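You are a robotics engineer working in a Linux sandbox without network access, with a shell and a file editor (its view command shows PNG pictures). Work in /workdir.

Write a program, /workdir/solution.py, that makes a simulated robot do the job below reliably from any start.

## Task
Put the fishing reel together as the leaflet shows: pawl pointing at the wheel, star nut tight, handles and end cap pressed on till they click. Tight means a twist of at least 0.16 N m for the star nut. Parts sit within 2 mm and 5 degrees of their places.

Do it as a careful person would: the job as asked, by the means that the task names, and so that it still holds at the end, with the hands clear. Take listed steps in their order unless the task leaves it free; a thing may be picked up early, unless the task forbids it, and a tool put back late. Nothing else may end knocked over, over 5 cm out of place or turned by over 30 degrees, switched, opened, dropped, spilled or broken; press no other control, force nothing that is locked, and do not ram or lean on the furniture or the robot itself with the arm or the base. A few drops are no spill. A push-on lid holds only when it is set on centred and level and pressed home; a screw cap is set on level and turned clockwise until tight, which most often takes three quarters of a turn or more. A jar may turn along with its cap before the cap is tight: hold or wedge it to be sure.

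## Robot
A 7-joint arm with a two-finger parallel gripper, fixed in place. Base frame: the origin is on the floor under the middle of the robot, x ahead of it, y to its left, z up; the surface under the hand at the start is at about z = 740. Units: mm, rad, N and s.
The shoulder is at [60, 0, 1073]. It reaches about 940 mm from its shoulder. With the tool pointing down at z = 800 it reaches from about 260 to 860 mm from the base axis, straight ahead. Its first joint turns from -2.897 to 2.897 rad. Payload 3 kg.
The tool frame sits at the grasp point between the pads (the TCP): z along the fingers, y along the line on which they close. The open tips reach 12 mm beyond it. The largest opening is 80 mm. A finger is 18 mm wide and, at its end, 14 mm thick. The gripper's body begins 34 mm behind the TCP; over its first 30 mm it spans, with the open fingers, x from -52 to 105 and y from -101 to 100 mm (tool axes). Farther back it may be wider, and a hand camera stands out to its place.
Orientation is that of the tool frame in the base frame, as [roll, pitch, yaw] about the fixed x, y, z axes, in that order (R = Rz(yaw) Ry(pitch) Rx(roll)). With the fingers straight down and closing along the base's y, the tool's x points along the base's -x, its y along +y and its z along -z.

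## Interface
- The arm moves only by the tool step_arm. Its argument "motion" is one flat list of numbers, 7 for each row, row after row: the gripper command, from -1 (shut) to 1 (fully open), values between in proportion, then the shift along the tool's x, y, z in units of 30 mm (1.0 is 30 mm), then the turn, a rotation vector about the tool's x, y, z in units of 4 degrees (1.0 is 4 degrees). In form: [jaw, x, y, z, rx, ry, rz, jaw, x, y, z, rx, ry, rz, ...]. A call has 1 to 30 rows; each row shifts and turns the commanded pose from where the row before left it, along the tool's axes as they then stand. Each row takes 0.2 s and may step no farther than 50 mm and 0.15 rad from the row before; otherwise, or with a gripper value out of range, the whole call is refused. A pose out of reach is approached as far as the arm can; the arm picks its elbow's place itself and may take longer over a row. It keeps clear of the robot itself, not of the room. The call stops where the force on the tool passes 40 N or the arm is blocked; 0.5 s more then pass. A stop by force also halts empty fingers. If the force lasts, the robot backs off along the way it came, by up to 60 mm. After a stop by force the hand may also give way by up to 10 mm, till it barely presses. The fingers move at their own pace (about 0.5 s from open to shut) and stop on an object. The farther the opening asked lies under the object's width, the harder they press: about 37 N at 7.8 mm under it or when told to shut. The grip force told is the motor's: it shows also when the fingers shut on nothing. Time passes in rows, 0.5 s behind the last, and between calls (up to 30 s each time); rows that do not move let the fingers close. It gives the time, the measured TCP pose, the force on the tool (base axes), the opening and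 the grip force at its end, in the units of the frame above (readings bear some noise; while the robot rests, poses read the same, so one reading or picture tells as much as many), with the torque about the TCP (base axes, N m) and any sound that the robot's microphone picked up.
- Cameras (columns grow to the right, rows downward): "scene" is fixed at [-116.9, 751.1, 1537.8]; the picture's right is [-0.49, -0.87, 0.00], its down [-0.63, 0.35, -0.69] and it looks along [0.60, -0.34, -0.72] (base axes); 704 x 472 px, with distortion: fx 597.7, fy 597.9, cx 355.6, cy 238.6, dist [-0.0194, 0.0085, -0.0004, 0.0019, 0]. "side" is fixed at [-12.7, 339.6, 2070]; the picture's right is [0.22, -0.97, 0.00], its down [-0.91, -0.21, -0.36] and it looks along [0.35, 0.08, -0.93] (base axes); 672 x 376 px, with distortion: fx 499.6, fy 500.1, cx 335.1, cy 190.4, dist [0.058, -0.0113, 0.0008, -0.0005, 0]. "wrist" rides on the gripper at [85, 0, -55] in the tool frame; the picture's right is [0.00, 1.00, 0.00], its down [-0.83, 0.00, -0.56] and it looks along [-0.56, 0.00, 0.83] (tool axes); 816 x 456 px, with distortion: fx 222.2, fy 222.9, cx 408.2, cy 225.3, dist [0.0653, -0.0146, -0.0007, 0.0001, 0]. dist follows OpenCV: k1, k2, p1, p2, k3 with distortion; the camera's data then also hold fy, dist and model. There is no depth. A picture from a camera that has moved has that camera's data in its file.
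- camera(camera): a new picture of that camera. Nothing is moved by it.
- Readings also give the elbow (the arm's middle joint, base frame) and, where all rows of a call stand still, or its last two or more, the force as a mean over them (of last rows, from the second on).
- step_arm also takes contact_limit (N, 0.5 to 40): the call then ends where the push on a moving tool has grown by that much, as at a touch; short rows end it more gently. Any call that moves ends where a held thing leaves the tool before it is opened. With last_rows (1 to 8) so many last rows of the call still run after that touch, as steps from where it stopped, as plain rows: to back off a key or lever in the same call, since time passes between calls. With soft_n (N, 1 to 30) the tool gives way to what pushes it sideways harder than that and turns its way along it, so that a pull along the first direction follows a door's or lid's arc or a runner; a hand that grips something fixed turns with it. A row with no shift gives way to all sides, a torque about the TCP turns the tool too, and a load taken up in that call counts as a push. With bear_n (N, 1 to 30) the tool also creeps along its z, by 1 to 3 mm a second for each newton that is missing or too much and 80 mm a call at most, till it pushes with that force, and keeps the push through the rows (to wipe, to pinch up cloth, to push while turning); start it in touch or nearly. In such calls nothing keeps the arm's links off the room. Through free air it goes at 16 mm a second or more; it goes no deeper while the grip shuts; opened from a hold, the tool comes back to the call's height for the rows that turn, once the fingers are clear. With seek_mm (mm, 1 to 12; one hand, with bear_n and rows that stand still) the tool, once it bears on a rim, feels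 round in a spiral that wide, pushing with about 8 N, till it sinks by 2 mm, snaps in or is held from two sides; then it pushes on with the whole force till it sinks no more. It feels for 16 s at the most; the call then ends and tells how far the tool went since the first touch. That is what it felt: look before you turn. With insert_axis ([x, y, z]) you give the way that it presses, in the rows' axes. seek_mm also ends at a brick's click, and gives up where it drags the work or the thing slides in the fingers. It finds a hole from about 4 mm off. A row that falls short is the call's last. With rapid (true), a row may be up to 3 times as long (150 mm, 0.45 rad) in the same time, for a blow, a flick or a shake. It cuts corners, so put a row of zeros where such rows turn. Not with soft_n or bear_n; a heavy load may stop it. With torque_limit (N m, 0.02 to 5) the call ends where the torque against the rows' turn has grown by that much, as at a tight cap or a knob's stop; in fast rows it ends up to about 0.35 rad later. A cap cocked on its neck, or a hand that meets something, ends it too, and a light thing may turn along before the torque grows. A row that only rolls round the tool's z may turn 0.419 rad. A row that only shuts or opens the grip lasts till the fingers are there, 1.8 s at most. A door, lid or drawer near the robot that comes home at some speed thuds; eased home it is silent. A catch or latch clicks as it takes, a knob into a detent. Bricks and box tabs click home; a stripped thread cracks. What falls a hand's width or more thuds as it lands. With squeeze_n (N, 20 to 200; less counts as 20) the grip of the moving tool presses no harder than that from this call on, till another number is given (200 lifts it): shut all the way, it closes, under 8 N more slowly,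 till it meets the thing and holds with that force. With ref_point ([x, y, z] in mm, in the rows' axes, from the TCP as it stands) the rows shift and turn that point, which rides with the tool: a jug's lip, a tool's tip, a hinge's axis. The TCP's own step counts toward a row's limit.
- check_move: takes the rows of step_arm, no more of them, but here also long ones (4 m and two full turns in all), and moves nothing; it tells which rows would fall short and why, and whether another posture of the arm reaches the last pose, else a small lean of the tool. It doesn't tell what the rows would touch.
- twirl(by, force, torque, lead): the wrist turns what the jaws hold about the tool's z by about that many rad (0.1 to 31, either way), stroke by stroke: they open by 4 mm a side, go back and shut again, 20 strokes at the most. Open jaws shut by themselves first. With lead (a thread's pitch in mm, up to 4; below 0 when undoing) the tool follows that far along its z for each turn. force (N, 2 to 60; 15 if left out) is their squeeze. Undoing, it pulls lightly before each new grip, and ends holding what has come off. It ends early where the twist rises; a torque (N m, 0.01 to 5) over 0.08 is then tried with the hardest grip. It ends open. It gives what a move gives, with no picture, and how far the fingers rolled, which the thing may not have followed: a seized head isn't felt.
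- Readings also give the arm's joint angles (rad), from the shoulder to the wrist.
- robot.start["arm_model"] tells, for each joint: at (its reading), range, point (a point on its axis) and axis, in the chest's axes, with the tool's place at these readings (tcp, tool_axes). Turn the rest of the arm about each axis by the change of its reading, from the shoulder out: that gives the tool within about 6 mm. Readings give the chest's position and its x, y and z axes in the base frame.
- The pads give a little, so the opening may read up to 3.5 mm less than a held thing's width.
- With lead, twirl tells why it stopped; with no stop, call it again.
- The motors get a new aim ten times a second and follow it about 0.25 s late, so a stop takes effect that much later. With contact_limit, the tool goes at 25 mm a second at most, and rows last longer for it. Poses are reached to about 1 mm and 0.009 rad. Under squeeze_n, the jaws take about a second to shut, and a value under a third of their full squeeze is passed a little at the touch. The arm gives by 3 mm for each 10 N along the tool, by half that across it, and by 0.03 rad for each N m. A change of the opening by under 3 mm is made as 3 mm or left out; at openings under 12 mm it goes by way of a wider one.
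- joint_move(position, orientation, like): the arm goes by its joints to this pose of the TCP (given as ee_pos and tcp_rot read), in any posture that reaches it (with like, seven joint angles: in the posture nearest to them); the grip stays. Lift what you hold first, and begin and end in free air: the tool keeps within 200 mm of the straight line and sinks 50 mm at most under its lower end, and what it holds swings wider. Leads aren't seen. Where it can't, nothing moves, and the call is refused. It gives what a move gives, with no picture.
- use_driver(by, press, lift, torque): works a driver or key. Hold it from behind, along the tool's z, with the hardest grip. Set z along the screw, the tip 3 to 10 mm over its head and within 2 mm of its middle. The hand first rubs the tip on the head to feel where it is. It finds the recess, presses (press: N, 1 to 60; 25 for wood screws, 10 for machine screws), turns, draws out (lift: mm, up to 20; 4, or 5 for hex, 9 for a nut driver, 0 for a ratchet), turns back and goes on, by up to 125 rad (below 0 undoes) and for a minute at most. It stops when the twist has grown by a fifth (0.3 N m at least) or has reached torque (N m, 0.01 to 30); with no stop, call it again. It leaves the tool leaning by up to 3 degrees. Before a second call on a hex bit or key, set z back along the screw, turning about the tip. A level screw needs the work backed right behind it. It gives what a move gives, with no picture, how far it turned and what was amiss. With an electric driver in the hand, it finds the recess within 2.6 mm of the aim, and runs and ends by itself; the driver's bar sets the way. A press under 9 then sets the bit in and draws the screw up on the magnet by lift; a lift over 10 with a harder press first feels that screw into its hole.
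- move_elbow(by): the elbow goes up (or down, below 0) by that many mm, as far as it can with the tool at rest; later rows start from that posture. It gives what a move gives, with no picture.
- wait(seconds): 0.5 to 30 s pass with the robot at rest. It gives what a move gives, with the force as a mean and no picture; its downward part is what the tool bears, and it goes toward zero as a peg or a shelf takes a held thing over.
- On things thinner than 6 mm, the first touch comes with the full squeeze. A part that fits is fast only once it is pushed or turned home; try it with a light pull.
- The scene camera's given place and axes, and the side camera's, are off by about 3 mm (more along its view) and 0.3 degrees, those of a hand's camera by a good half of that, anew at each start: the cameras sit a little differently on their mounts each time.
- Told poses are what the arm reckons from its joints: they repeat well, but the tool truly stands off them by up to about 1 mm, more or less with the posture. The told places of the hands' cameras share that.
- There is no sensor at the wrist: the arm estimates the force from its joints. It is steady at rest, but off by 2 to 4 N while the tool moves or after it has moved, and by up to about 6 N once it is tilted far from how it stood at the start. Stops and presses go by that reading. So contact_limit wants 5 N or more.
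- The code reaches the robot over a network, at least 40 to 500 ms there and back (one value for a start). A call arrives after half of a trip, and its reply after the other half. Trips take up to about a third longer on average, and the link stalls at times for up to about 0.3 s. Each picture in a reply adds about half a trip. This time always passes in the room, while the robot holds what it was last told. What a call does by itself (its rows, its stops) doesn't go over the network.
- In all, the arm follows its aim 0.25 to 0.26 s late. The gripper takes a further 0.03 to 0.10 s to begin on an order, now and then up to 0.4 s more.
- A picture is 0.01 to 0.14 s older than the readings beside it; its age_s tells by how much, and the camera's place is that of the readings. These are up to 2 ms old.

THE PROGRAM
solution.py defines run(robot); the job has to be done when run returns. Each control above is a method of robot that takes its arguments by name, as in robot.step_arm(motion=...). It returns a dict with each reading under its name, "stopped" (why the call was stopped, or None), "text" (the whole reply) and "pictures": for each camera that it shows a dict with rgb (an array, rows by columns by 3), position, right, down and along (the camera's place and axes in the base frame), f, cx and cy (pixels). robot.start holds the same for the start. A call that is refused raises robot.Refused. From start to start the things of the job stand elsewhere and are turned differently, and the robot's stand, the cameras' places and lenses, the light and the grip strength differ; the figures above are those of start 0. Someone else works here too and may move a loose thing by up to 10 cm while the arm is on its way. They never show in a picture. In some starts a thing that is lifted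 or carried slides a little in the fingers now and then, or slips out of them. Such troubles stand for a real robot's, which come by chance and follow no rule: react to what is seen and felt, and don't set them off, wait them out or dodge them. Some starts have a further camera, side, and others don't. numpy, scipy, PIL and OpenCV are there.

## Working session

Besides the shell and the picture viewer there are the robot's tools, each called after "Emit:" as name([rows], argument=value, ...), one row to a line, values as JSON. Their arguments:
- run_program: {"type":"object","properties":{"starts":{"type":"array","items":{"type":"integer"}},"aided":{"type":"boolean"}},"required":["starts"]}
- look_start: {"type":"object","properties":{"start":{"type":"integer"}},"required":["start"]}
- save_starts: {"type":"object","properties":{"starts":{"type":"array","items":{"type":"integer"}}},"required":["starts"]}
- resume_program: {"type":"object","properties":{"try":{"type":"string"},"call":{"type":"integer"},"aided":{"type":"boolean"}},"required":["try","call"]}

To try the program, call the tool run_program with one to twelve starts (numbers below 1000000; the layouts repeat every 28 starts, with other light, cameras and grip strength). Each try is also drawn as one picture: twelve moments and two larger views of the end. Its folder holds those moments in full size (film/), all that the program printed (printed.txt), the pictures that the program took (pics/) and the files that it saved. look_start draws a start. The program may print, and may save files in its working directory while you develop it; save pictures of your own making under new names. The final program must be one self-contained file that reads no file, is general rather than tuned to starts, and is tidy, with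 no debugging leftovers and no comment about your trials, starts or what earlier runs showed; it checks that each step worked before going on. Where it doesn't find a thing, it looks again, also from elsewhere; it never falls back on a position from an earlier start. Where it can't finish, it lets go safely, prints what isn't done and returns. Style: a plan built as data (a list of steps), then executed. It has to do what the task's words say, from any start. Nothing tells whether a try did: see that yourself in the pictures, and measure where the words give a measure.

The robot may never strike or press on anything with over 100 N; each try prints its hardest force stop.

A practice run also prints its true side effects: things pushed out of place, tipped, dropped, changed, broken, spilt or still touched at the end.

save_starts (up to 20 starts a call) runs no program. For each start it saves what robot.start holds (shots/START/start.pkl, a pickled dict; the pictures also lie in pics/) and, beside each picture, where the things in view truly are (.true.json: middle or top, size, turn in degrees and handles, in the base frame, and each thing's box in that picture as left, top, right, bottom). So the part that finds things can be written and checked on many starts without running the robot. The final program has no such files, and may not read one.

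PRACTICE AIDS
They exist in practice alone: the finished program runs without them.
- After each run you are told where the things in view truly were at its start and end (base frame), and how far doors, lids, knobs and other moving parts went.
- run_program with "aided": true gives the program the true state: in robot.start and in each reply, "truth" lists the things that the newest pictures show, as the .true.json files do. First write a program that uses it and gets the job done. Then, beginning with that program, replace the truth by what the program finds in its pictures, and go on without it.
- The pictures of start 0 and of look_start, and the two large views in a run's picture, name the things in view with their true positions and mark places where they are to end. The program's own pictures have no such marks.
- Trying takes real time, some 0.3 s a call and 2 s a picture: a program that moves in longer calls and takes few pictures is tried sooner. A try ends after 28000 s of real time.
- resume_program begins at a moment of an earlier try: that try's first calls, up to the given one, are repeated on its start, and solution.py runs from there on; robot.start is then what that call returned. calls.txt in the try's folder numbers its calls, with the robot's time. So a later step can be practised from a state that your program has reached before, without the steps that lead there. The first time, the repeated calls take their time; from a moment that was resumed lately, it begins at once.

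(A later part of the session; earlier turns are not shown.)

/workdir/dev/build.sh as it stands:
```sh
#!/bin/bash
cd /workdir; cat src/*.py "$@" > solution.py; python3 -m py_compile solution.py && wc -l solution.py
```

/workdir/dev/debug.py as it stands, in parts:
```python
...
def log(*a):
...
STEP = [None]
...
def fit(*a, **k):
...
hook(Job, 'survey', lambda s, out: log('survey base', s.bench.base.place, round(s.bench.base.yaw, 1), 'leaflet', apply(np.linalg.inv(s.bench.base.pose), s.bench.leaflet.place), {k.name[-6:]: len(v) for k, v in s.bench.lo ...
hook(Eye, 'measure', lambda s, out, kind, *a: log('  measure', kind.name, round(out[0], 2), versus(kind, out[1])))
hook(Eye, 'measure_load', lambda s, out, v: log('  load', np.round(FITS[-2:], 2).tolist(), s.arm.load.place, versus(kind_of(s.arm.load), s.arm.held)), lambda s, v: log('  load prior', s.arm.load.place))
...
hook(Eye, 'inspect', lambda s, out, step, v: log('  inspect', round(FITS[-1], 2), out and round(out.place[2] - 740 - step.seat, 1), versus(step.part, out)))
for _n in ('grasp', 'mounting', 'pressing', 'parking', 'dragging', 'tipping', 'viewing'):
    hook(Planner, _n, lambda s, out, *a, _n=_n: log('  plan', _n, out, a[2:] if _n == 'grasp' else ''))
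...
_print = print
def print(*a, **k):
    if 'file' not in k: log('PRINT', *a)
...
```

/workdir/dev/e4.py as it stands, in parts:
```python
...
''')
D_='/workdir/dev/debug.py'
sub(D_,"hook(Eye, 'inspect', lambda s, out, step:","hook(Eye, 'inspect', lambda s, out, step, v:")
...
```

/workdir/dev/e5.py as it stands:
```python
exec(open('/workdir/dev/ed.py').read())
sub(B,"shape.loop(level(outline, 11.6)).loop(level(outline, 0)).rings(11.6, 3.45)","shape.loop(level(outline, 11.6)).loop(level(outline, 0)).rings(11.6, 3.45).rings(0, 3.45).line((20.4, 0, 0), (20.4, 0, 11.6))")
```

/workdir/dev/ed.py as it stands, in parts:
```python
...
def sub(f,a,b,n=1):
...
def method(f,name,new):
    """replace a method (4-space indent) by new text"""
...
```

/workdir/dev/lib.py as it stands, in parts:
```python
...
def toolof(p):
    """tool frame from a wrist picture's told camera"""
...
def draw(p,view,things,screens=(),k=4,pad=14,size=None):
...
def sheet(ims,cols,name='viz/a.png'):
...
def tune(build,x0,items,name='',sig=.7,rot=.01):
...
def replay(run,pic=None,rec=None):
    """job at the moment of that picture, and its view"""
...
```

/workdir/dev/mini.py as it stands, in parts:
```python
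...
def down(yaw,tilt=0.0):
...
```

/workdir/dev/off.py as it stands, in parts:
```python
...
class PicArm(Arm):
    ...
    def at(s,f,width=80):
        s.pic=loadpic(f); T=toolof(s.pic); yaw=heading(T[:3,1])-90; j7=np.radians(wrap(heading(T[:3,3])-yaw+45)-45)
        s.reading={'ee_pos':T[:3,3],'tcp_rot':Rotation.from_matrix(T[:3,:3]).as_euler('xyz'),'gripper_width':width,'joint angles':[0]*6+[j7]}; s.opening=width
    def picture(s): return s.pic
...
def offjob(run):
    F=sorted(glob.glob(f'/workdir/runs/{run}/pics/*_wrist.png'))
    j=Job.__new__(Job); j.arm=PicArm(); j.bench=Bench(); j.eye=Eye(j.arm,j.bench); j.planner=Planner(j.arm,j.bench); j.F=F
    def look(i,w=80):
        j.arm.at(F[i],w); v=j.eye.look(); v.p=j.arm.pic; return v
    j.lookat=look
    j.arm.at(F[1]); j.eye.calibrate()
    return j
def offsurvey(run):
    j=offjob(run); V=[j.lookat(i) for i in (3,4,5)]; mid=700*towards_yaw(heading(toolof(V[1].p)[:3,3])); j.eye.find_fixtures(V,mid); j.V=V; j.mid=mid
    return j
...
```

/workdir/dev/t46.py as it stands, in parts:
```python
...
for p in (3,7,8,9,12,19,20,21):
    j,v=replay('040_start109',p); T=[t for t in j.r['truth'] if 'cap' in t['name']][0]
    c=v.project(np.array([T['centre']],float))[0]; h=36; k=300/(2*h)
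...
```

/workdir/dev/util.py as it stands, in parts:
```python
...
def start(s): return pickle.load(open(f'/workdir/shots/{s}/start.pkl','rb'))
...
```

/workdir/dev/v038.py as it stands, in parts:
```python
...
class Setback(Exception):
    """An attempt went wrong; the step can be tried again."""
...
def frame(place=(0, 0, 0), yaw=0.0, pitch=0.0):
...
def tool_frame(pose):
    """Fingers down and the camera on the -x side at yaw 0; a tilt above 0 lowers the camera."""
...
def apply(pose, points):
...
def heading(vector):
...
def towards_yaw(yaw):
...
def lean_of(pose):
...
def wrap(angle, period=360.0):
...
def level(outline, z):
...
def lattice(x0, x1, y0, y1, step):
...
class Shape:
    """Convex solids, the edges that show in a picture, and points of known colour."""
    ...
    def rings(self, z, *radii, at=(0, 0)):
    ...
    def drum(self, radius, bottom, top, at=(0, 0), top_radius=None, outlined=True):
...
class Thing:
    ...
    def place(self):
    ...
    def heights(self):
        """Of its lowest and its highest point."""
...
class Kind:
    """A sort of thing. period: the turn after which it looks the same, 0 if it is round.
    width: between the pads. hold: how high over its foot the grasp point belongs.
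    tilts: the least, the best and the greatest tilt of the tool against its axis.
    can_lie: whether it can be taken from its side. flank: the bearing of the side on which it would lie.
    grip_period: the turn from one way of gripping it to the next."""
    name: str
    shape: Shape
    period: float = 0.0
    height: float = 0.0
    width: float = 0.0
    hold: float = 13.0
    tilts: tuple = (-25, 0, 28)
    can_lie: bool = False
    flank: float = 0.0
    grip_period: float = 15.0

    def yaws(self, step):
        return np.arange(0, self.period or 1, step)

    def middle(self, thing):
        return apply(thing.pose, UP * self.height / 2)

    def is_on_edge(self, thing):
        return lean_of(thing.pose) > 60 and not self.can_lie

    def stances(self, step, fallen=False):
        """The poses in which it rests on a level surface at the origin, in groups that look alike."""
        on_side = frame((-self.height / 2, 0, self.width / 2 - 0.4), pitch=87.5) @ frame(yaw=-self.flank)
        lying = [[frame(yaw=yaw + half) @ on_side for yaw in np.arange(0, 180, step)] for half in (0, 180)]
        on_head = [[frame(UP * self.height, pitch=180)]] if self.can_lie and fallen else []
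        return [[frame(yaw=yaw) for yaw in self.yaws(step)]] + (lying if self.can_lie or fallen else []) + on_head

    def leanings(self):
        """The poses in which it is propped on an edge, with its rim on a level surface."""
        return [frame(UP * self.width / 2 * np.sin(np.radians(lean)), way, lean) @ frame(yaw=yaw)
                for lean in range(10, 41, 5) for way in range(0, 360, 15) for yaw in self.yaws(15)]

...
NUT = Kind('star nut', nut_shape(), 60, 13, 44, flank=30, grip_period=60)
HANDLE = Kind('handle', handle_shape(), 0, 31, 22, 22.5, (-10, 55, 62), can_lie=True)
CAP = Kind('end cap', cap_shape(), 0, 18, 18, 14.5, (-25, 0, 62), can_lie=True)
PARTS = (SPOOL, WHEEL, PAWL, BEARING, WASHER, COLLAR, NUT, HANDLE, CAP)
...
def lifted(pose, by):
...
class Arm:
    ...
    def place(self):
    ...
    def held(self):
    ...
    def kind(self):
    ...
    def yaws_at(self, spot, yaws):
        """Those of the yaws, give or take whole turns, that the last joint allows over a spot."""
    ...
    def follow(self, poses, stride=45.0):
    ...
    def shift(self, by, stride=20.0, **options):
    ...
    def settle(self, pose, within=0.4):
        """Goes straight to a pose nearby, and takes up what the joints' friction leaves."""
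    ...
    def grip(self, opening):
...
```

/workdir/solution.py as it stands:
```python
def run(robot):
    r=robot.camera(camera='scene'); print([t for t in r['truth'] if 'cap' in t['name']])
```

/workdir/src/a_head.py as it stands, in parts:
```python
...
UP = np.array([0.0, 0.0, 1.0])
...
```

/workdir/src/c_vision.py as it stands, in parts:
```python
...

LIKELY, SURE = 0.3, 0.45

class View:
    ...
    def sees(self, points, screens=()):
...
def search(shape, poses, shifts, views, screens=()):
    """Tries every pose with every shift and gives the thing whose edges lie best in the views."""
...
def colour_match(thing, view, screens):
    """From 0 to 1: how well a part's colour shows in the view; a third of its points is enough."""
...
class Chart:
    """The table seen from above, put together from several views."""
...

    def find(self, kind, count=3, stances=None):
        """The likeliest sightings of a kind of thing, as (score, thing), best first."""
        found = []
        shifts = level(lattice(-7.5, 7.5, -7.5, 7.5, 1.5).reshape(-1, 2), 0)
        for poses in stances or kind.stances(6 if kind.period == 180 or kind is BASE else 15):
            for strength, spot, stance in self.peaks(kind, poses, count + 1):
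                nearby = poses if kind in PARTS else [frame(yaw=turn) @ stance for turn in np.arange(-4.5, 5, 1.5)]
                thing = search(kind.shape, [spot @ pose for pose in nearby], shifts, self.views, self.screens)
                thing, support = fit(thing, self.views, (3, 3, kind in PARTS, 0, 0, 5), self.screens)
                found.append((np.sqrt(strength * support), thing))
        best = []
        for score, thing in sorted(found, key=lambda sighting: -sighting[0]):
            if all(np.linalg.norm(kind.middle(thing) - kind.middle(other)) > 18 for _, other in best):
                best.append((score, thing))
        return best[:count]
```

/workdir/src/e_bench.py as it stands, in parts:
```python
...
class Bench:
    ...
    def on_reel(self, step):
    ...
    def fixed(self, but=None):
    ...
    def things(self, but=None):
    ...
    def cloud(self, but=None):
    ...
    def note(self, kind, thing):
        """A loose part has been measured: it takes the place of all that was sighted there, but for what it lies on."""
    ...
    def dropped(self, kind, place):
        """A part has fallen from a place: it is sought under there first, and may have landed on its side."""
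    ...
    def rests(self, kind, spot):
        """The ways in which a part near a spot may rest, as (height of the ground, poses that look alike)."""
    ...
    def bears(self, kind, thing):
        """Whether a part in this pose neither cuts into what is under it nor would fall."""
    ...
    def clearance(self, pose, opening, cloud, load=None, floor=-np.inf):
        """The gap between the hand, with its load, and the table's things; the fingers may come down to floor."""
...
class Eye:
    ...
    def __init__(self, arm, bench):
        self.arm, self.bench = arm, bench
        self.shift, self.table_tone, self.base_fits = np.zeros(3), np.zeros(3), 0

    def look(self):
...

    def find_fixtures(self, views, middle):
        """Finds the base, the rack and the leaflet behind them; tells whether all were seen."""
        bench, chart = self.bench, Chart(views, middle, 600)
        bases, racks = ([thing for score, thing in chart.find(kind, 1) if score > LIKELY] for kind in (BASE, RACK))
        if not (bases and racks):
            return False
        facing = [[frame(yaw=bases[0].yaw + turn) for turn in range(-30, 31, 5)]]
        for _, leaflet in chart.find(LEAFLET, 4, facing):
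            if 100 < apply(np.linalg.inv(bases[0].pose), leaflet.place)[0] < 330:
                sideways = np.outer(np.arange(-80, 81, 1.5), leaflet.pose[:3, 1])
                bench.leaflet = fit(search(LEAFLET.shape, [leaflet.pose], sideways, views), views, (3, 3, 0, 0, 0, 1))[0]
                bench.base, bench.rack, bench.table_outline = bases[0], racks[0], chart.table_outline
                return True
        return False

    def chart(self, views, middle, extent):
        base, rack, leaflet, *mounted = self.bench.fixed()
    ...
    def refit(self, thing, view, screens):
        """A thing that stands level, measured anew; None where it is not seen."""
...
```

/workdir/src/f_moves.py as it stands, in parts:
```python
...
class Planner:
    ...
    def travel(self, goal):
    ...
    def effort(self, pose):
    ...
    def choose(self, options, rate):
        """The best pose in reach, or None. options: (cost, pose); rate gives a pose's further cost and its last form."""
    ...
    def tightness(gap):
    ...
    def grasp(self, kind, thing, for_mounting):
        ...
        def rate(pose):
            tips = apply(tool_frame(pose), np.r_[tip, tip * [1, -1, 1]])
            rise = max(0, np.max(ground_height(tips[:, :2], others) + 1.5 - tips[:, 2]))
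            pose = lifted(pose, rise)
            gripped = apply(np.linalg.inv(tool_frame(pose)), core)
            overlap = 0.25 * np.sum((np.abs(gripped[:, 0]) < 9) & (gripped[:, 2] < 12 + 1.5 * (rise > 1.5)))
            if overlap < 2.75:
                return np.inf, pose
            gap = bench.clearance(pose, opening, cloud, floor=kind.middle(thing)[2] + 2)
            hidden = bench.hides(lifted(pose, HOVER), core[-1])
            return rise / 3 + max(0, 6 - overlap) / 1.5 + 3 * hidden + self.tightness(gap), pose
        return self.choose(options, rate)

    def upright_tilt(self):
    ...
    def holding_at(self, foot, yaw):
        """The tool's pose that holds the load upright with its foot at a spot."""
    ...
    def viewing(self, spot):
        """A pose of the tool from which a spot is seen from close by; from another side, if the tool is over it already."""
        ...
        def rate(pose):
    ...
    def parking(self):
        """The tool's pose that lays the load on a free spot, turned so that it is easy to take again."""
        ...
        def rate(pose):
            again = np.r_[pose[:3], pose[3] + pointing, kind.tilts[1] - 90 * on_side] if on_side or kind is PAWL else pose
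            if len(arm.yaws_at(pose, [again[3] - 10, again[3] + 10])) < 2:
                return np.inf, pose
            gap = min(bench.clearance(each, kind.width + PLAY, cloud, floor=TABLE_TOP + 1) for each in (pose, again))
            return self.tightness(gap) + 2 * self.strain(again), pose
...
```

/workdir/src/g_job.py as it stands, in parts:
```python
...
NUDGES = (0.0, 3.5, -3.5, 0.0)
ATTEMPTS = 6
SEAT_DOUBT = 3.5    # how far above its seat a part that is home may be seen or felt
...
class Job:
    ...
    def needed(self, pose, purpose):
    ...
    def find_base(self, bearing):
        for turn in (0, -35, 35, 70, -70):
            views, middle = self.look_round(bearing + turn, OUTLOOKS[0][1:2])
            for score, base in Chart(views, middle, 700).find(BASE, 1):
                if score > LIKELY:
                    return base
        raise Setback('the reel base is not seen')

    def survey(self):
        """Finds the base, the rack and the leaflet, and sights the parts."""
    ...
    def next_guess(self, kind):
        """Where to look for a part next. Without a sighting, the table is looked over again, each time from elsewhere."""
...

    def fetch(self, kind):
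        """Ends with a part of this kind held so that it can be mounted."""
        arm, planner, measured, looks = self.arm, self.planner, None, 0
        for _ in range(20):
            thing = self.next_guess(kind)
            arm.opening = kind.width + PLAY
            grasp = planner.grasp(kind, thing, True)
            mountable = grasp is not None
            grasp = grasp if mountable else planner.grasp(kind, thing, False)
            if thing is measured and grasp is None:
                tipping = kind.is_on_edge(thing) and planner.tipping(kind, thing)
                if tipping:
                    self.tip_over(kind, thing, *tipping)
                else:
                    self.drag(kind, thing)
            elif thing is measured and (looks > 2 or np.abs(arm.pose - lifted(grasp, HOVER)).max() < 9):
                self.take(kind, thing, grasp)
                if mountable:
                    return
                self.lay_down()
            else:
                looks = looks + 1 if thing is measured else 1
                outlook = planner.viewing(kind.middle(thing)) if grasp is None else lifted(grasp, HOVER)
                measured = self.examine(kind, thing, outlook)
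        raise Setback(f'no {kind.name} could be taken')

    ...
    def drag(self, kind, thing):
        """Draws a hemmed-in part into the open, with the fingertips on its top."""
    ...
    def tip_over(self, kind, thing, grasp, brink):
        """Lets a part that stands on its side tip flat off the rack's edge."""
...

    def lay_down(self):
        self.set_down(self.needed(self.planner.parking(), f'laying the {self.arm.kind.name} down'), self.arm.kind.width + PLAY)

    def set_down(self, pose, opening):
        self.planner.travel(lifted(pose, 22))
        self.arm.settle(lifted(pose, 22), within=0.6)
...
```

View /workdir/viz/a.png

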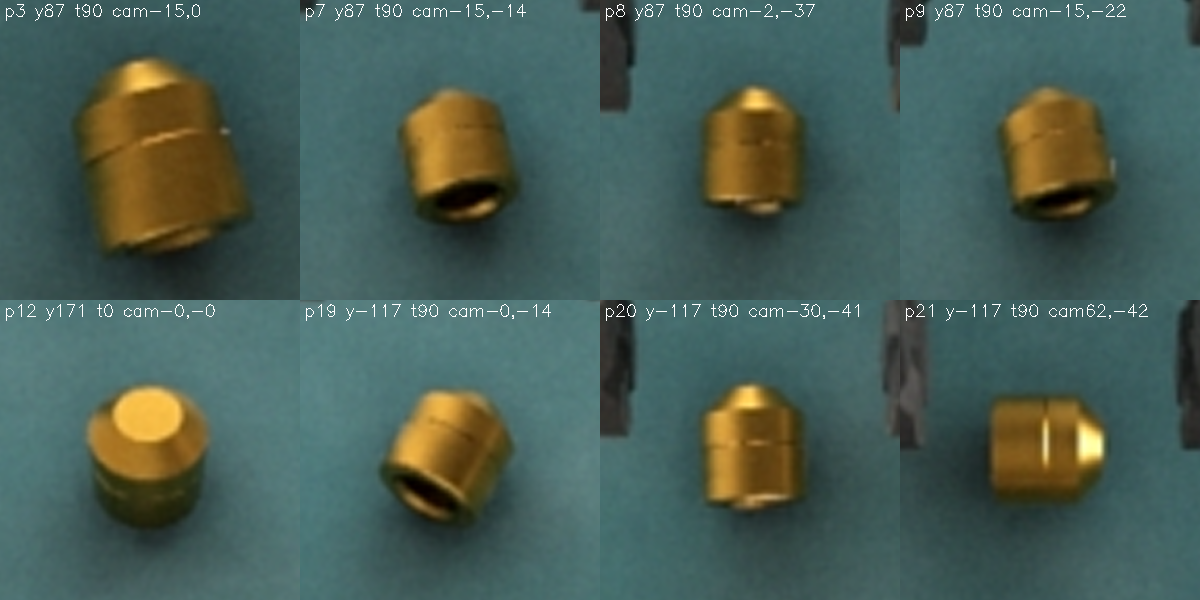

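```bash
cd /workdir/dev; export OMP_NUM_THREADS=1; cat > t47.py <<'EOF'
from lib import *
items=[]; ims=[]
for p,hd,lean in ((3,-3,90),(7,-3,90),(8,-3,90),(9,-3,90),(19,-29,90),(20,-29,90),(21,-29,90),(12,0,0),(1,0,0),(11,0,0)):
    j,v=replay('040_start109',p); T=[t for t in j.r['truth'] if 'cap' in t['name']][0]
    pose=frame(T['centre'],hd,lean)@frame((0,0,-9)); sh=level(lattice(-3,3,-3,3,.5).reshape(-1,2),0)
    t=search(CAP.shape,[pose],sh,[v]); t,s=fit(t,[v],(2,2,.03,.1,.1,5)); print(p,round(s,2),round(colour_match(t,v,[]),2),end=' | ')
    items.append((t.pose,v,[])); ims.append(draw(v.p,v,[t],size=240,pad=8))
sheet(ims,5)
def build(x):
    s=Shape(); s.spacing=1.2
    return s.drum(x[0],0,x[1]).drum(x[0],x[1],x[2],top_radius=x[3]).rings(0,x[0],x[4]).rings(x[1],x[0]).rings(x[2],x[3]).rings(x[5],x[0])
print(); tune(build,[8.85,13.4,18,5,5.3,9],items,rot=2)
j,v=replay('040_start109',21); j.arm.reading['ee_pos']=[385,-49.6,775]; j.arm.reading['gripper_width']=17; j.arm.opening=0
j.arm.reading['tcp_rot']=Rotation.from_matrix(tool_frame([0,0,0,150,28])[:3,:3]).as_euler('xyz'); j.arm.reading['joint angles'][6]=np.radians(-157)
j.arm.load=Thing(CAP.shape,np.linalg.inv(tool_frame([385,-49.6,754.9,150,28]))@frame((385,-48.8,758),0,180)); j.bench.loose[CAP]=[]
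print(j.arm.pose,j.planner.upright_tilt()); old=j.planner.choose
def ch(o,rate):
    print(len(o),o[0],[ (round(j.planner.effort(p),1),rate(p)[0]) for c,p in o[:12]],[j.bench.clearance(p,29,j.bench.cloud(),floor=741) for c,p in o[:2]]); return old(o,rate)
j.planner.choose=ch; print(j.planner.parking())
EOF
python3 t47.py
```

```text
3 0.48 1.0 | 7 0.57 1.0 | 8 0.4 1.0 | 9 0.62 1.0 | 19 0.67 1.0 | 20 0.37 1.0 | 21 0.33 1.0 | 12 0.85 1.0 | 1 0.78 1.0 | 11 0.65 1.0 | 
 [ 8.88 13.91 17.95  4.95  7.96  9.25] res 0.26 pose sd [0.05 0.07 0.1  0.  ] [-0.07  0.03 -0.01 -0.  ]
[385.  -49.6 775.  150.   28. ] -152.0
150 (0.0, array([400.  , -50.  , 754.85,   0.  , -45.  ])) [(np.float64(3.2), np.float64(inf)), (np.float64(4.2), inf), (np.float64(6.2), inf), (np.float64(8.8), inf), (np.float64(10.9), inf), (np.float64(11.3), inf), (np.float64(11.3), inf), (np.float64(8.7), np.float64(inf)), (np.float64(5.9), np.float64(inf)), (np.float64(3.8), np.float64(inf)), (np.float64(3.2), inf), (np.float64(4.3), inf)] [np.float64(3.535533905932766), np.float64(3.535533905932766)]
None
```

View /workdir/viz/a.png

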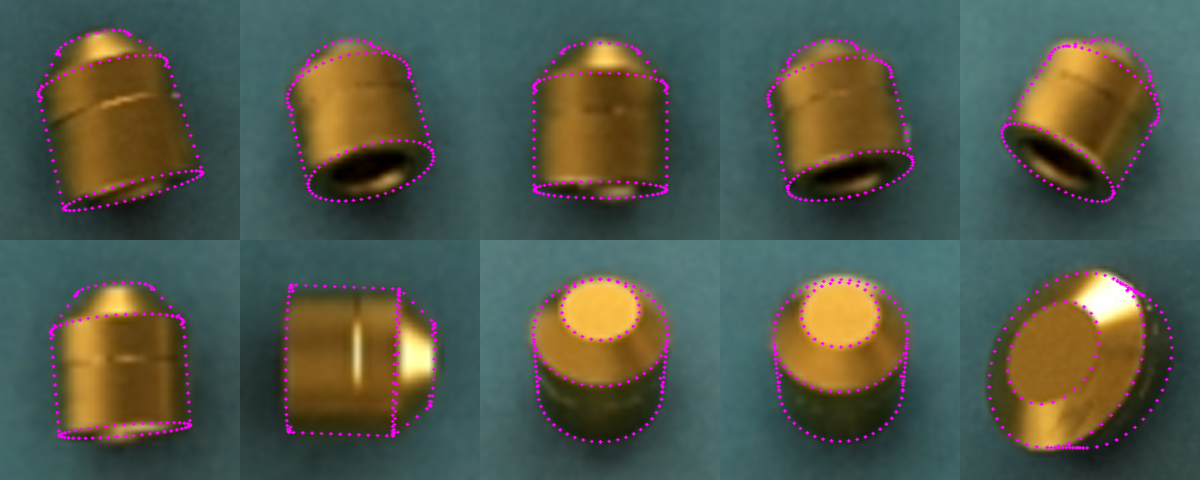

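```bash
cd /workdir; cp -r src dev/src_038; cat > /tmp/e3.py <<'EOF'
exec(open('/workdir/dev/ed.py').read())
# ---- models: stances
sub(B,'''    grip_period: the turn from one way of gripping it to the next."""''','''    grip_period: the turn from one way of gripping it to the next. tumbled: the leans in which it may rest on its head."""''')
sub(B,'''    grip_period: float = 15.0
''','''    grip_period: float = 15.0
    tumbled: tuple = ()
''')
method(B,'stances','''
    def stances(self, step, fallen=False):
        """The poses in which it rests on a level surface at the origin, in groups that look alike."""
        groups = [[frame(yaw=yaw) for yaw in self.yaws(step)]]
        for lean in (87.5, *self.tumbled) if fallen else (87.5,) * self.can_lie:
            tipped = frame(pitch=lean) @ frame(-UP * self.height / 2, -self.flank)
            tipped[2, 3] -= apply(tipped, self.shape.skin)[:, 2].min()
            poses = [frame(yaw=yaw) @ tipped for yaw in np.arange(0, 360, step)]
            groups += [[tipped]] if lean == 180 else np.array_split(poses, 4 if fallen else 2)
        return groups
''')
sub(B,"(-10, 55, 62), can_lie=True)","(-10, 55, 62), can_lie=True, tumbled=(180,))")
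sub(B,"(-25, 0, 62), can_lie=True)","(-25, 0, 62), can_lie=True, tumbled=(134, 180))")
# ---- vision
sub(C,'LIKELY, SURE = 0.3, 0.45','LIKELY, SURE, CERTAIN = 0.3, 0.45, 0.62')
sub(C,"for poses in stances or kind.stances(6 if kind.period == 180 or kind is BASE else 15):","for poses in stances or kind.stances(6 if kind.period == 180 else 15):")
sub(C,'''    def find(self, kind, count=3, stances=None):''','''    def find_base(self):
        """The reel's base, which is set up with its front to the robot; None if it is not seen."""
        bearing = heading(self.grid.mean((0, 1)))
        found = self.find(BASE, 1, [[frame(yaw=bearing + turn) for turn in range(-87, 88, 6)]])
        return next((base for score, base in found if score > SURE), None)

    def find(self, kind, count=3, stances=None):''')
# ---- bench
method(E,'is_free','''
    def is_on_base(self, kind, thing):
        return self.base.shape.gap(self.base.pose, level(kind.middle(thing)[None, :2], TABLE_TOP + 14)) < 0

    def is_free(self, kind, thing):
        """Whether a sighting can be of a loose part: on the reel only after a fall, and not where one is mounted."""
        return (kind in self.fallen or not self.is_on_base(kind, thing)) and all(
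            np.linalg.norm((kind.middle(thing) - self.on_reel(step).place)[:2]) > 16 for step in self.mounted)

    def taken(self, kind, thing):
        """A part is in the hand, so that its other sightings on the reel were false."""
        self.loose[kind] = [other for other in self.loose[kind] if other is not thing and not self.is_on_base(kind, other)]
''')
method(E,'find_fixtures','''
    def find_fixtures(self, views, middle):
        """Finds the base, the rack and the leaflet behind them; tells whether all were seen."""
        bench, chart = self.bench, Chart(views, middle, 600)
        base, racks = chart.find_base(), [rack for score, rack in chart.find(RACK, 1) if score > SURE]
        if not (base and racks):
            return False
        facing = [[frame(yaw=base.yaw + turn) for turn in range(-30, 31, 5)]]
        for _, leaflet in chart.find(LEAFLET, 4, facing):
            if 100 < apply(np.linalg.inv(base.pose), leaflet.place)[0] < 330:
                sideways = np.outer(np.arange(-80, 81, 1.5), leaflet.pose[:3, 1])
                bench.leaflet = fit(search(LEAFLET.shape, [leaflet.pose], sideways, views), views, (3, 3, 0, 0, 0, 1))[0]
                bench.base, bench.rack, bench.table_outline = base, racks[0], chart.table_outline
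                return True
        return False
''')
sub(G,'''            for score, base in Chart(views, middle, 700).find(BASE, 1):
                if score > LIKELY:
                    return base
''','''            base = Chart(views, middle, 700).find_base()
            if base:
                return base
''')
method(E,'measure','''
    def measure(self, kind, spot, views):
        """The part that rests near a spot, as (score, thing). The last view is the newest."""
        screens, best = self.bench.fixed(), (0.0, None)
        views = [view for view in views[:-1] if np.linalg.norm(spot - view.eye) < 220 and view.sees(spot[None], screens)] + views[-1:]
        wide, narrow = (level(lattice(-reach, reach, -reach, reach, 1).reshape(-1, 2), 0) for reach in (12, 1))
        for height, poses in self.bench.rests(kind, spot):
            thing = search(kind.shape, [frame((*spot[:2], height)) @ pose for pose in poses], wide, views, screens)
            middle, lean = kind.middle(thing), lean_of(thing.pose)
            turns = range(-9, 10, 3) if 5 < lean < 175 else kind.yaws(3)
            thing = search(kind.shape, [frame(middle, turn) @ frame(-middle) @ thing.pose for turn in turns], narrow, views, screens)
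            rocking = 2.5 if 5 < lean < 60 else 0.1
            thing, support = fit(thing, views, (2, 2, 0.03, rocking, rocking, 5), screens)
            sight, afloat = thing.place - views[-1].eye, thing.heights[0] - height
            thing.pose[:3, 3] -= sight * afloat / sight[2]
            score = support * colour_match(thing, views[-1], screens)
            if score > best[0] and self.bench.bears(kind, thing):
                best = score, thing
        return best
''')
method(E,'locate','''
    def locate(self, kind, guess, views):
        """The likeliest part of this kind at the guess or else not far from it, as (score, thing)."""
        bench, spot = self.bench, kind.middle(guess)
        if np.linalg.norm(spot - bench.rack.place) < 120:
            bench.rack = self.refit(bench.rack, views[-1], bench.things(bench.rack)[2:]) or bench.rack
        found = [self.measure(kind, spot, views)]
        if found[0][0] < SURE:
            others = [other for _, other in self.chart(views[-1:], spot, 150).find(kind, 2) if bench.is_free(kind, other)]
            found += [self.measure(kind, kind.middle(other), views) for other in others]
        return max(found, key=lambda sighting: sighting[0])
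''')
# ---- planner
sub(F,'''        self.arm, self.bench = arm, bench

    def route''','''        self.arm, self.bench, self.failed_grasps = arm, bench, []

    def route''')
sub(F,'''            return rise / 3 + max(0, 6 - overlap) / 1.5 + 3 * hidden + self.tightness(gap), pose
        return self.choose(options, rate)
''','''            return rise / 3 + max(0, 6 - overlap) / 1.5 + 3 * hidden + self.tightness(gap) + self.distrust(pose), pose
        return self.choose(options, rate)

    def distrust(self, grasp):
        """The cost of a grasp that is like those that have failed."""
        return 4 * sum(np.abs(grasp - failed).max() < 20 for failed in self.failed_grasps)

    def pinch(self, kind, thing):
        """The tool's pose for taking a hemmed-in part across whatever the fingers can get at; None if there is none."""
        cloud, foot = self.bench.cloud(thing), np.r_[kind.middle(thing)[:2], thing.heights[0] + 2]
        options = [(abs(tilt) / 14 + abs(aside) / 3, np.r_[foot + aside * towards_yaw(yaw) + UP * (12 + abs(tilt) / 13), yaw, tilt])
                   for yaw in self.arm.yaws_at(foot, range(0, 360, 15)) for tilt in range(-42, 29, 14) for aside in (-5, 0, 5)]

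        def rate(pose):
            opening = self.span(thing, pose) + PLAY
            gap = self.bench.clearance(pose, opening, cloud, floor=foot[2]) if opening < 80 else 0
            return opening / 4 + self.tightness(gap) + self.distrust(pose), pose
        return self.choose(options, rate)

    @staticmethod
    def span(thing, pose):
        """How wide a thing is along the line on which the fingers close."""
        return np.ptp(apply(thing.pose, thing.shape.skin) @ towards_yaw(pose[3] + 90))
''')
sub(F,"again = np.r_[pose[:3], pose[3] + pointing, kind.tilts[1] - 90 * on_side] if on_side or kind is PAWL else pose",
      "again = np.r_[pose[:3], pose[3] + pointing, -35 if on_side else kind.tilts[1]] if on_side or kind is PAWL else pose")
# ---- job
sub(G,'ATTEMPTS = 6','ATTEMPTS = 8')
method(G,'fetch','''
    def fetch(self, kind):
        """Ends with a part of this kind held so that it can be mounted."""
        arm, planner, measured, views = self.arm, self.planner, None, []
        for _ in range(24):
            thing = self.next_guess(kind)
            arm.opening = kind.width + PLAY
            grasp = planner.grasp(kind, thing, True)
            mountable = grasp is not None
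            grasp = grasp if mountable else planner.grasp(kind, thing, False)
            if thing is measured and grasp is None:
                self.free(kind, thing)
            elif thing is measured and (len(views) > 3 or np.abs(arm.pose - lifted(grasp, HOVER)).max() < 9):
                self.take(kind, thing, grasp)
                if mountable:
                    return
                self.lay_down()
            else:
                views = views if thing is measured else []
                outlook = planner.viewing(kind.middle(thing)) if grasp is None else lifted(grasp, HOVER)
                measured = self.examine(kind, thing, outlook, views)
        raise Setback(f'no {kind.name} could be taken')
''')
method(G,'examine','''
    def examine(self, kind, guess, outlook, views):
        """Replaces a guess by the part that is seen there from the outlook, if there is one. A part that has fallen may
        lie in any way: it is judged by all the views of it, and by one from another side where the first leaves doubt."""
        bench, score, thing = self.bench, 0.0, guess
        while outlook is not None:
            self.planner.travel(outlook)
            views.append(self.eye.look())
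            score, thing = self.eye.locate(kind, thing, views if kind in bench.fallen else views[-1:])
            doubtful = kind in bench.fallen and len(views) == 1 and LIKELY - 0.05 < score < CERTAIN
            outlook = self.planner.viewing(kind.middle(thing)) if doubtful else None
        bench.loose[kind].remove(guess)
        if score < 0.38:
            return None
        bench.note(kind, thing)
        return thing

    def free(self, kind, thing):
        """Tips or shifts a part that cannot be taken by its sides as it lies."""
        tipping = kind.is_on_edge(thing) and self.planner.tipping(kind, thing)
        if tipping:
            return self.tip_over(kind, thing, *tipping)
        pinch = self.planner.pinch(kind, thing)
        if pinch is None:
            return self.drag(kind, thing)
        self.take(kind, thing, pinch, self.planner.span(thing, pinch))
        return self.lay_down()
''')
sub(G,'''        self.take(kind, thing, grasp)
        self.set_down(brink''','''        self.take(kind, thing, grasp, kind.height)
        self.set_down(brink''')
method(G,'take','''
    def take(self, kind, thing, grasp, span=None):
        """Closes the fingers on a part and lifts it. For a thin one they first feel their way right down.
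        span: its width between the pads, if it is not taken by its sides."""
        arm, width = self.arm, span or kind.width
        least = min(kind.width, kind.height) if span else width
        arm.opening = width + PLAY
        self.planner.travel(lifted(grasp, HOVER))
        self.planner.failed_grasps.append(grasp)
        arm.follow([lifted(grasp, 22)], stride=20)
        if not arm.shift(grasp[:3] - arm.place, stride=5, contact_limit=10) and arm.place[2] > grasp[2] + 2.5:
            raise Setback(f'the fingers landed on something beside the {kind.name}')
        arm.settle(grasp, within=0.8)
        if grasp[2] > apply(thing.pose, UP * kind.hold)[2] + 1.5 and not span:
            arm.shift(-5 * UP, stride=1, contact_limit=LIGHT_TOUCH)
        if not arm.grip(0) or not least - 5 < arm.width < width + 3:
            arm.grip(width + PLAY)
            raise Setback(f'the fingers did not close on the {kind.name}')
        self.planner.failed_grasps.clear()
        pose = np.linalg.inv(arm.tool) @ thing.pose
        if not span:
            squared = Rotation.align_vectors([pose[:3, 2] * [1, 0, 1]], [pose[:3, 2]])[0].as_matrix()
            pose[:3, :3], pose[1, 3] = squared @ pose[:3, :3], 0
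        arm.load = Thing(kind.shape, pose)
        self.bench.taken(kind, thing)
        arm.shift(UP * 20, stride=10)
''')
method(G,'lay_down','''
    def lay_down(self):
        arm = self.arm
        self.set_down(self.needed(self.planner.parking(), f'laying the {arm.kind.name} down'), max(arm.kind.width, arm.width) + PLAY)
''')
sub('/workdir/dev/debug.py',"'tipping', 'viewing'","'tipping', 'viewing', 'pinch'")
sub('/workdir/dev/debug.py',"log('  measure', kind.name, round(out[0], 2)","log('  measure', kind.name, len(a[1]), round(out[0], 2)")
EOF
python3 /tmp/e3.py; dev/build.sh; cd dev; export OMP_NUM_THREADS=1; cat > t48.py <<'EOF'
from off import *
from multiprocessing import Pool
def job(run):
    j=offjob(run); out=run
    try:
        v=j.lookat(2); b0=heading(j.arm.place); B0=Chart([v],700*towards_yaw(b0),700).find(BASE,1,[[frame(yaw=b0+t) for t in range(-87,88,6)]])
        V=[j.lookat(i) for i in (3,4,5)]; h=heading(toolof(V[1].p)[:3,3]); c=Chart(V,700*towards_yaw(h),600)
        B=c.find(BASE,1,[[frame(yaw=h+t) for t in range(-87,88,6)]]); R=c.find(RACK,2); L=c.find(LEAFLET,4,[[frame(yaw=B[0][1].yaw+t) for t in range(-30,31,5)]])
        loc=lambda t:apply(np.linalg.inv(B[0][1].pose),t.place)[:2].round()
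        return run,B0[0][0],B[0][0],wrap(B[0][1].yaw,45),R[0][0],R[-1][0],*loc(R[0][1]),L[0][0],*loc(L[0][1])
    except Exception as e: return (run,*[np.nan]*10)
runs=[d.split('/')[-1] for g in sys.argv[1].split(',') for d in sorted(glob.glob('/workdir/runs/'+g))]
with Pool(2) as P: A=P.map(job,runs)
X=np.array([a[1:] for a in A]); print(len(X),'first base, base, dyaw, rack, rack2, rack xy, leaflet, xy'); print(np.nanmin(X,0)); print(np.nanmedian(X,0)); print(np.nanmax(X,0))
for a in A:
    if not(a[1]>.55 and a[2]>.6 and abs(a[3])<1 and a[4]>.6 and a[4]-a[5]>.08 and a[8]>.6): print(a[0],np.array(a[1:]))
EOF
timeout 560 python3 t48.py '038*,037*,036*,035*'
```

```text
1802 solution.py
48 first base, base, dyaw, rack, rack2, rack xy, leaflet, xy
[   0.28    0.53   -0.6     0.59    0.45   37.    219.      0.42  112.   -123.  ]
[  0.74   0.77  -0.09   0.76   0.56  39.   220.     0.65 146.    10.  ]
[  0.87   0.85   0.4    0.89   0.64  40.   221.     0.83 168.   146.  ]
038_start107 [  0.54   0.65  -0.17   0.76   0.55  38.   219.     0.55 137.   -69.  ]
038_start108 [  0.53   0.61  -0.6    0.77   0.54  37.   219.     0.65 159.     5.  ]
038_start112 [  0.46   0.64   0.25   0.73   0.53  38.   219.     0.43 128.    10.  ]
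038_start115 [  0.74   0.63   0.22   0.65   0.48  37.   219.     0.55 157.    14.  ]
037_start100 [  0.62   0.83  -0.14   0.86   0.62  38.   220.     0.57 130.    51.  ]
037_start101 [  0.79   0.77  -0.17   0.84   0.6   39.   221.     0.6  127.    64.  ]
037_start106 [  0.79   0.7   -0.08   0.74   0.5   39.   220.     0.58 122.     2.  ]
037_start97 [  0.74   0.76   0.04   0.76   0.51  39.   220.     0.54 146.   146.  ]
037_start98 [   0.52    0.59   -0.32    0.6     0.51   37.    219.      0.42  112.   -109.  ]
036_start86 [   0.69    0.74    0.4     0.59    0.48   40.    219.      0.66  144.   -102.  ]
036_start91 [  0.77   0.78  -0.11   0.72   0.53  38.   219.     0.53 124.    88.  ]
036_start93 [   0.8     0.81   -0.13    0.79    0.6    39.    221.      0.54  149.   -123.  ]
036_start94 [  0.67   0.63   0.13   0.7    0.55  38.   219.     0.54 118.    51.  ]
036_start95 [  0.85   0.78  -0.08   0.84   0.63  39.   220.     0.55 125.    98.  ]
035_start56 [  0.68   0.65   0.27   0.63   0.46  40.   220.     0.56 128.    11.  ]
035_start64 [  0.49   0.6   -0.15   0.74   0.56  39.   220.     0.69 155.    10.  ]
035_start69 [  0.71   0.68  -0.25   0.78   0.52  39.   220.     0.55 146.   145.  ]
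035_start77 [  0.28   0.53  -0.     0.66   0.45  38.   219.     0.64 136.    86.  ]
035_start78 [  0.7    0.74  -0.04   0.65   0.47  40.   220.     0.58 123.     2.  ]
035_start81 [  0.72   0.79   0.11   0.85   0.58  39.   220.     0.59 146.   -16.  ]
035_start82 [  0.7    0.71  -0.21   0.79   0.56  40.   221.     0.54 134.    47.  ]
035_start84 [  0.85   0.79   0.13   0.76   0.59  39.   220.     0.56 129.    12.  ]
```

```bash
cd /workdir; cat > /tmp/e4.py <<'EOF'
exec(open('/workdir/dev/ed.py').read())
sub(C,"return next((base for score, base in found if score > SURE), None)","return next((base for score, base in found if score > LIKELY), None)")
sub(C,'LIKELY, SURE, CERTAIN = 0.3, 0.45, 0.62','LIKELY, CREDIBLE, SURE, CERTAIN = 0.3, 0.38, 0.45, 0.62     # scores of a sighting')
sub(G,"if score < 0.38:","if score < CREDIBLE:")
sub(E,'''        base, racks = chart.find_base(), [rack for score, rack in chart.find(RACK, 1) if score > SURE]
        if not (base and racks):
''','''        base, racks = chart.find_base(), [rack for score, rack in chart.find(RACK, 1) if score > CREDIBLE]
        if not (base and racks) or np.linalg.norm(racks[0].place - base.place) < 115:
''')
EOF
python3 /tmp/e4.py
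cat > dev/xdrop.py <<'EOF'
def drops(j,kinds,seed):
    arm,b,pl=j.arm,j.bench,j.planner; rng=np.random.default_rng(seed); ok=[]
    def true(k): SPY.camera(camera='wrist'); return [(t['centre'],t['tilt']) for t in SPY.truth if t['name'].endswith(k.name.split()[-1])]
    for i,k in enumerate(kinds):
        step=[s for s in PLAN if s.part is k][0]; STEP[0]=PLAN.index(step); log('STEP',i,k.name); good=False; t0=SPY.clock; n=0
        for n in range(ATTEMPTS):
            try:
                j.searches=0
                if arm.load: j.lay_down()
                j.fetch(k)
                spot=b.base.place-170*towards_yaw(b.base.yaw)+UP*150
                pl.travel(pl.holding_at(spot,b.base.yaw+(0 if abs(pl.upright_tilt())<35 else 90)))
                T=min(true(k),key=lambda t:np.linalg.norm(t[0]-spot)); good=T[1]<14 and np.linalg.norm(T[0]-k.middle(arm.held))<7; break
            except Setback as e:
                log('PRINT',e)
                if isinstance(e,Slip): b.dropped(e.kind,e.place)
        ok.append(f'{k.name[-4:]}:{"ok" if good else "BAD"}/{n}/{SPY.clock-t0:.0f}s')
        if not arm.load: continue
        last=i+1==len(kinds) or kinds[i+1] is not k
        try:
            if last:
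                j.lay_down(); continue
            side=rng.integers(3); u=rng.uniform(-80,60); d=rng.uniform(-8,25); x,y=[(-85-d,u),(u,-85-d),(u,85+d)][side]
            pl.travel(np.r_[apply(b.base.pose,(x,y,rng.uniform(110,150))),b.base.yaw,rng.uniform(-25,25)]); place=arm.held.place; arm.grip(50); SPY.wait(seconds=2)
            b.dropped(k,place); log('DROPPED',true(k))
        except Setback as e:
            log('PRINT',e)
            if isinstance(e,Slip): b.dropped(e.kind,e.place)
    _print(' '.join(ok))
EOF
(cat src/*.py dev/debug.py dev/xdrop.py; cat <<'EOF'
def _run(robot):
    j=Job(robot); j.survey(); drops(j,[CAP]*7+[HANDLE]*3+[PAWL]*3,int(robot.start['ee_pos'][0]*10))
EOF
) > solution.py; python3 -m py_compile solution.py
```

```text
(no output)
```

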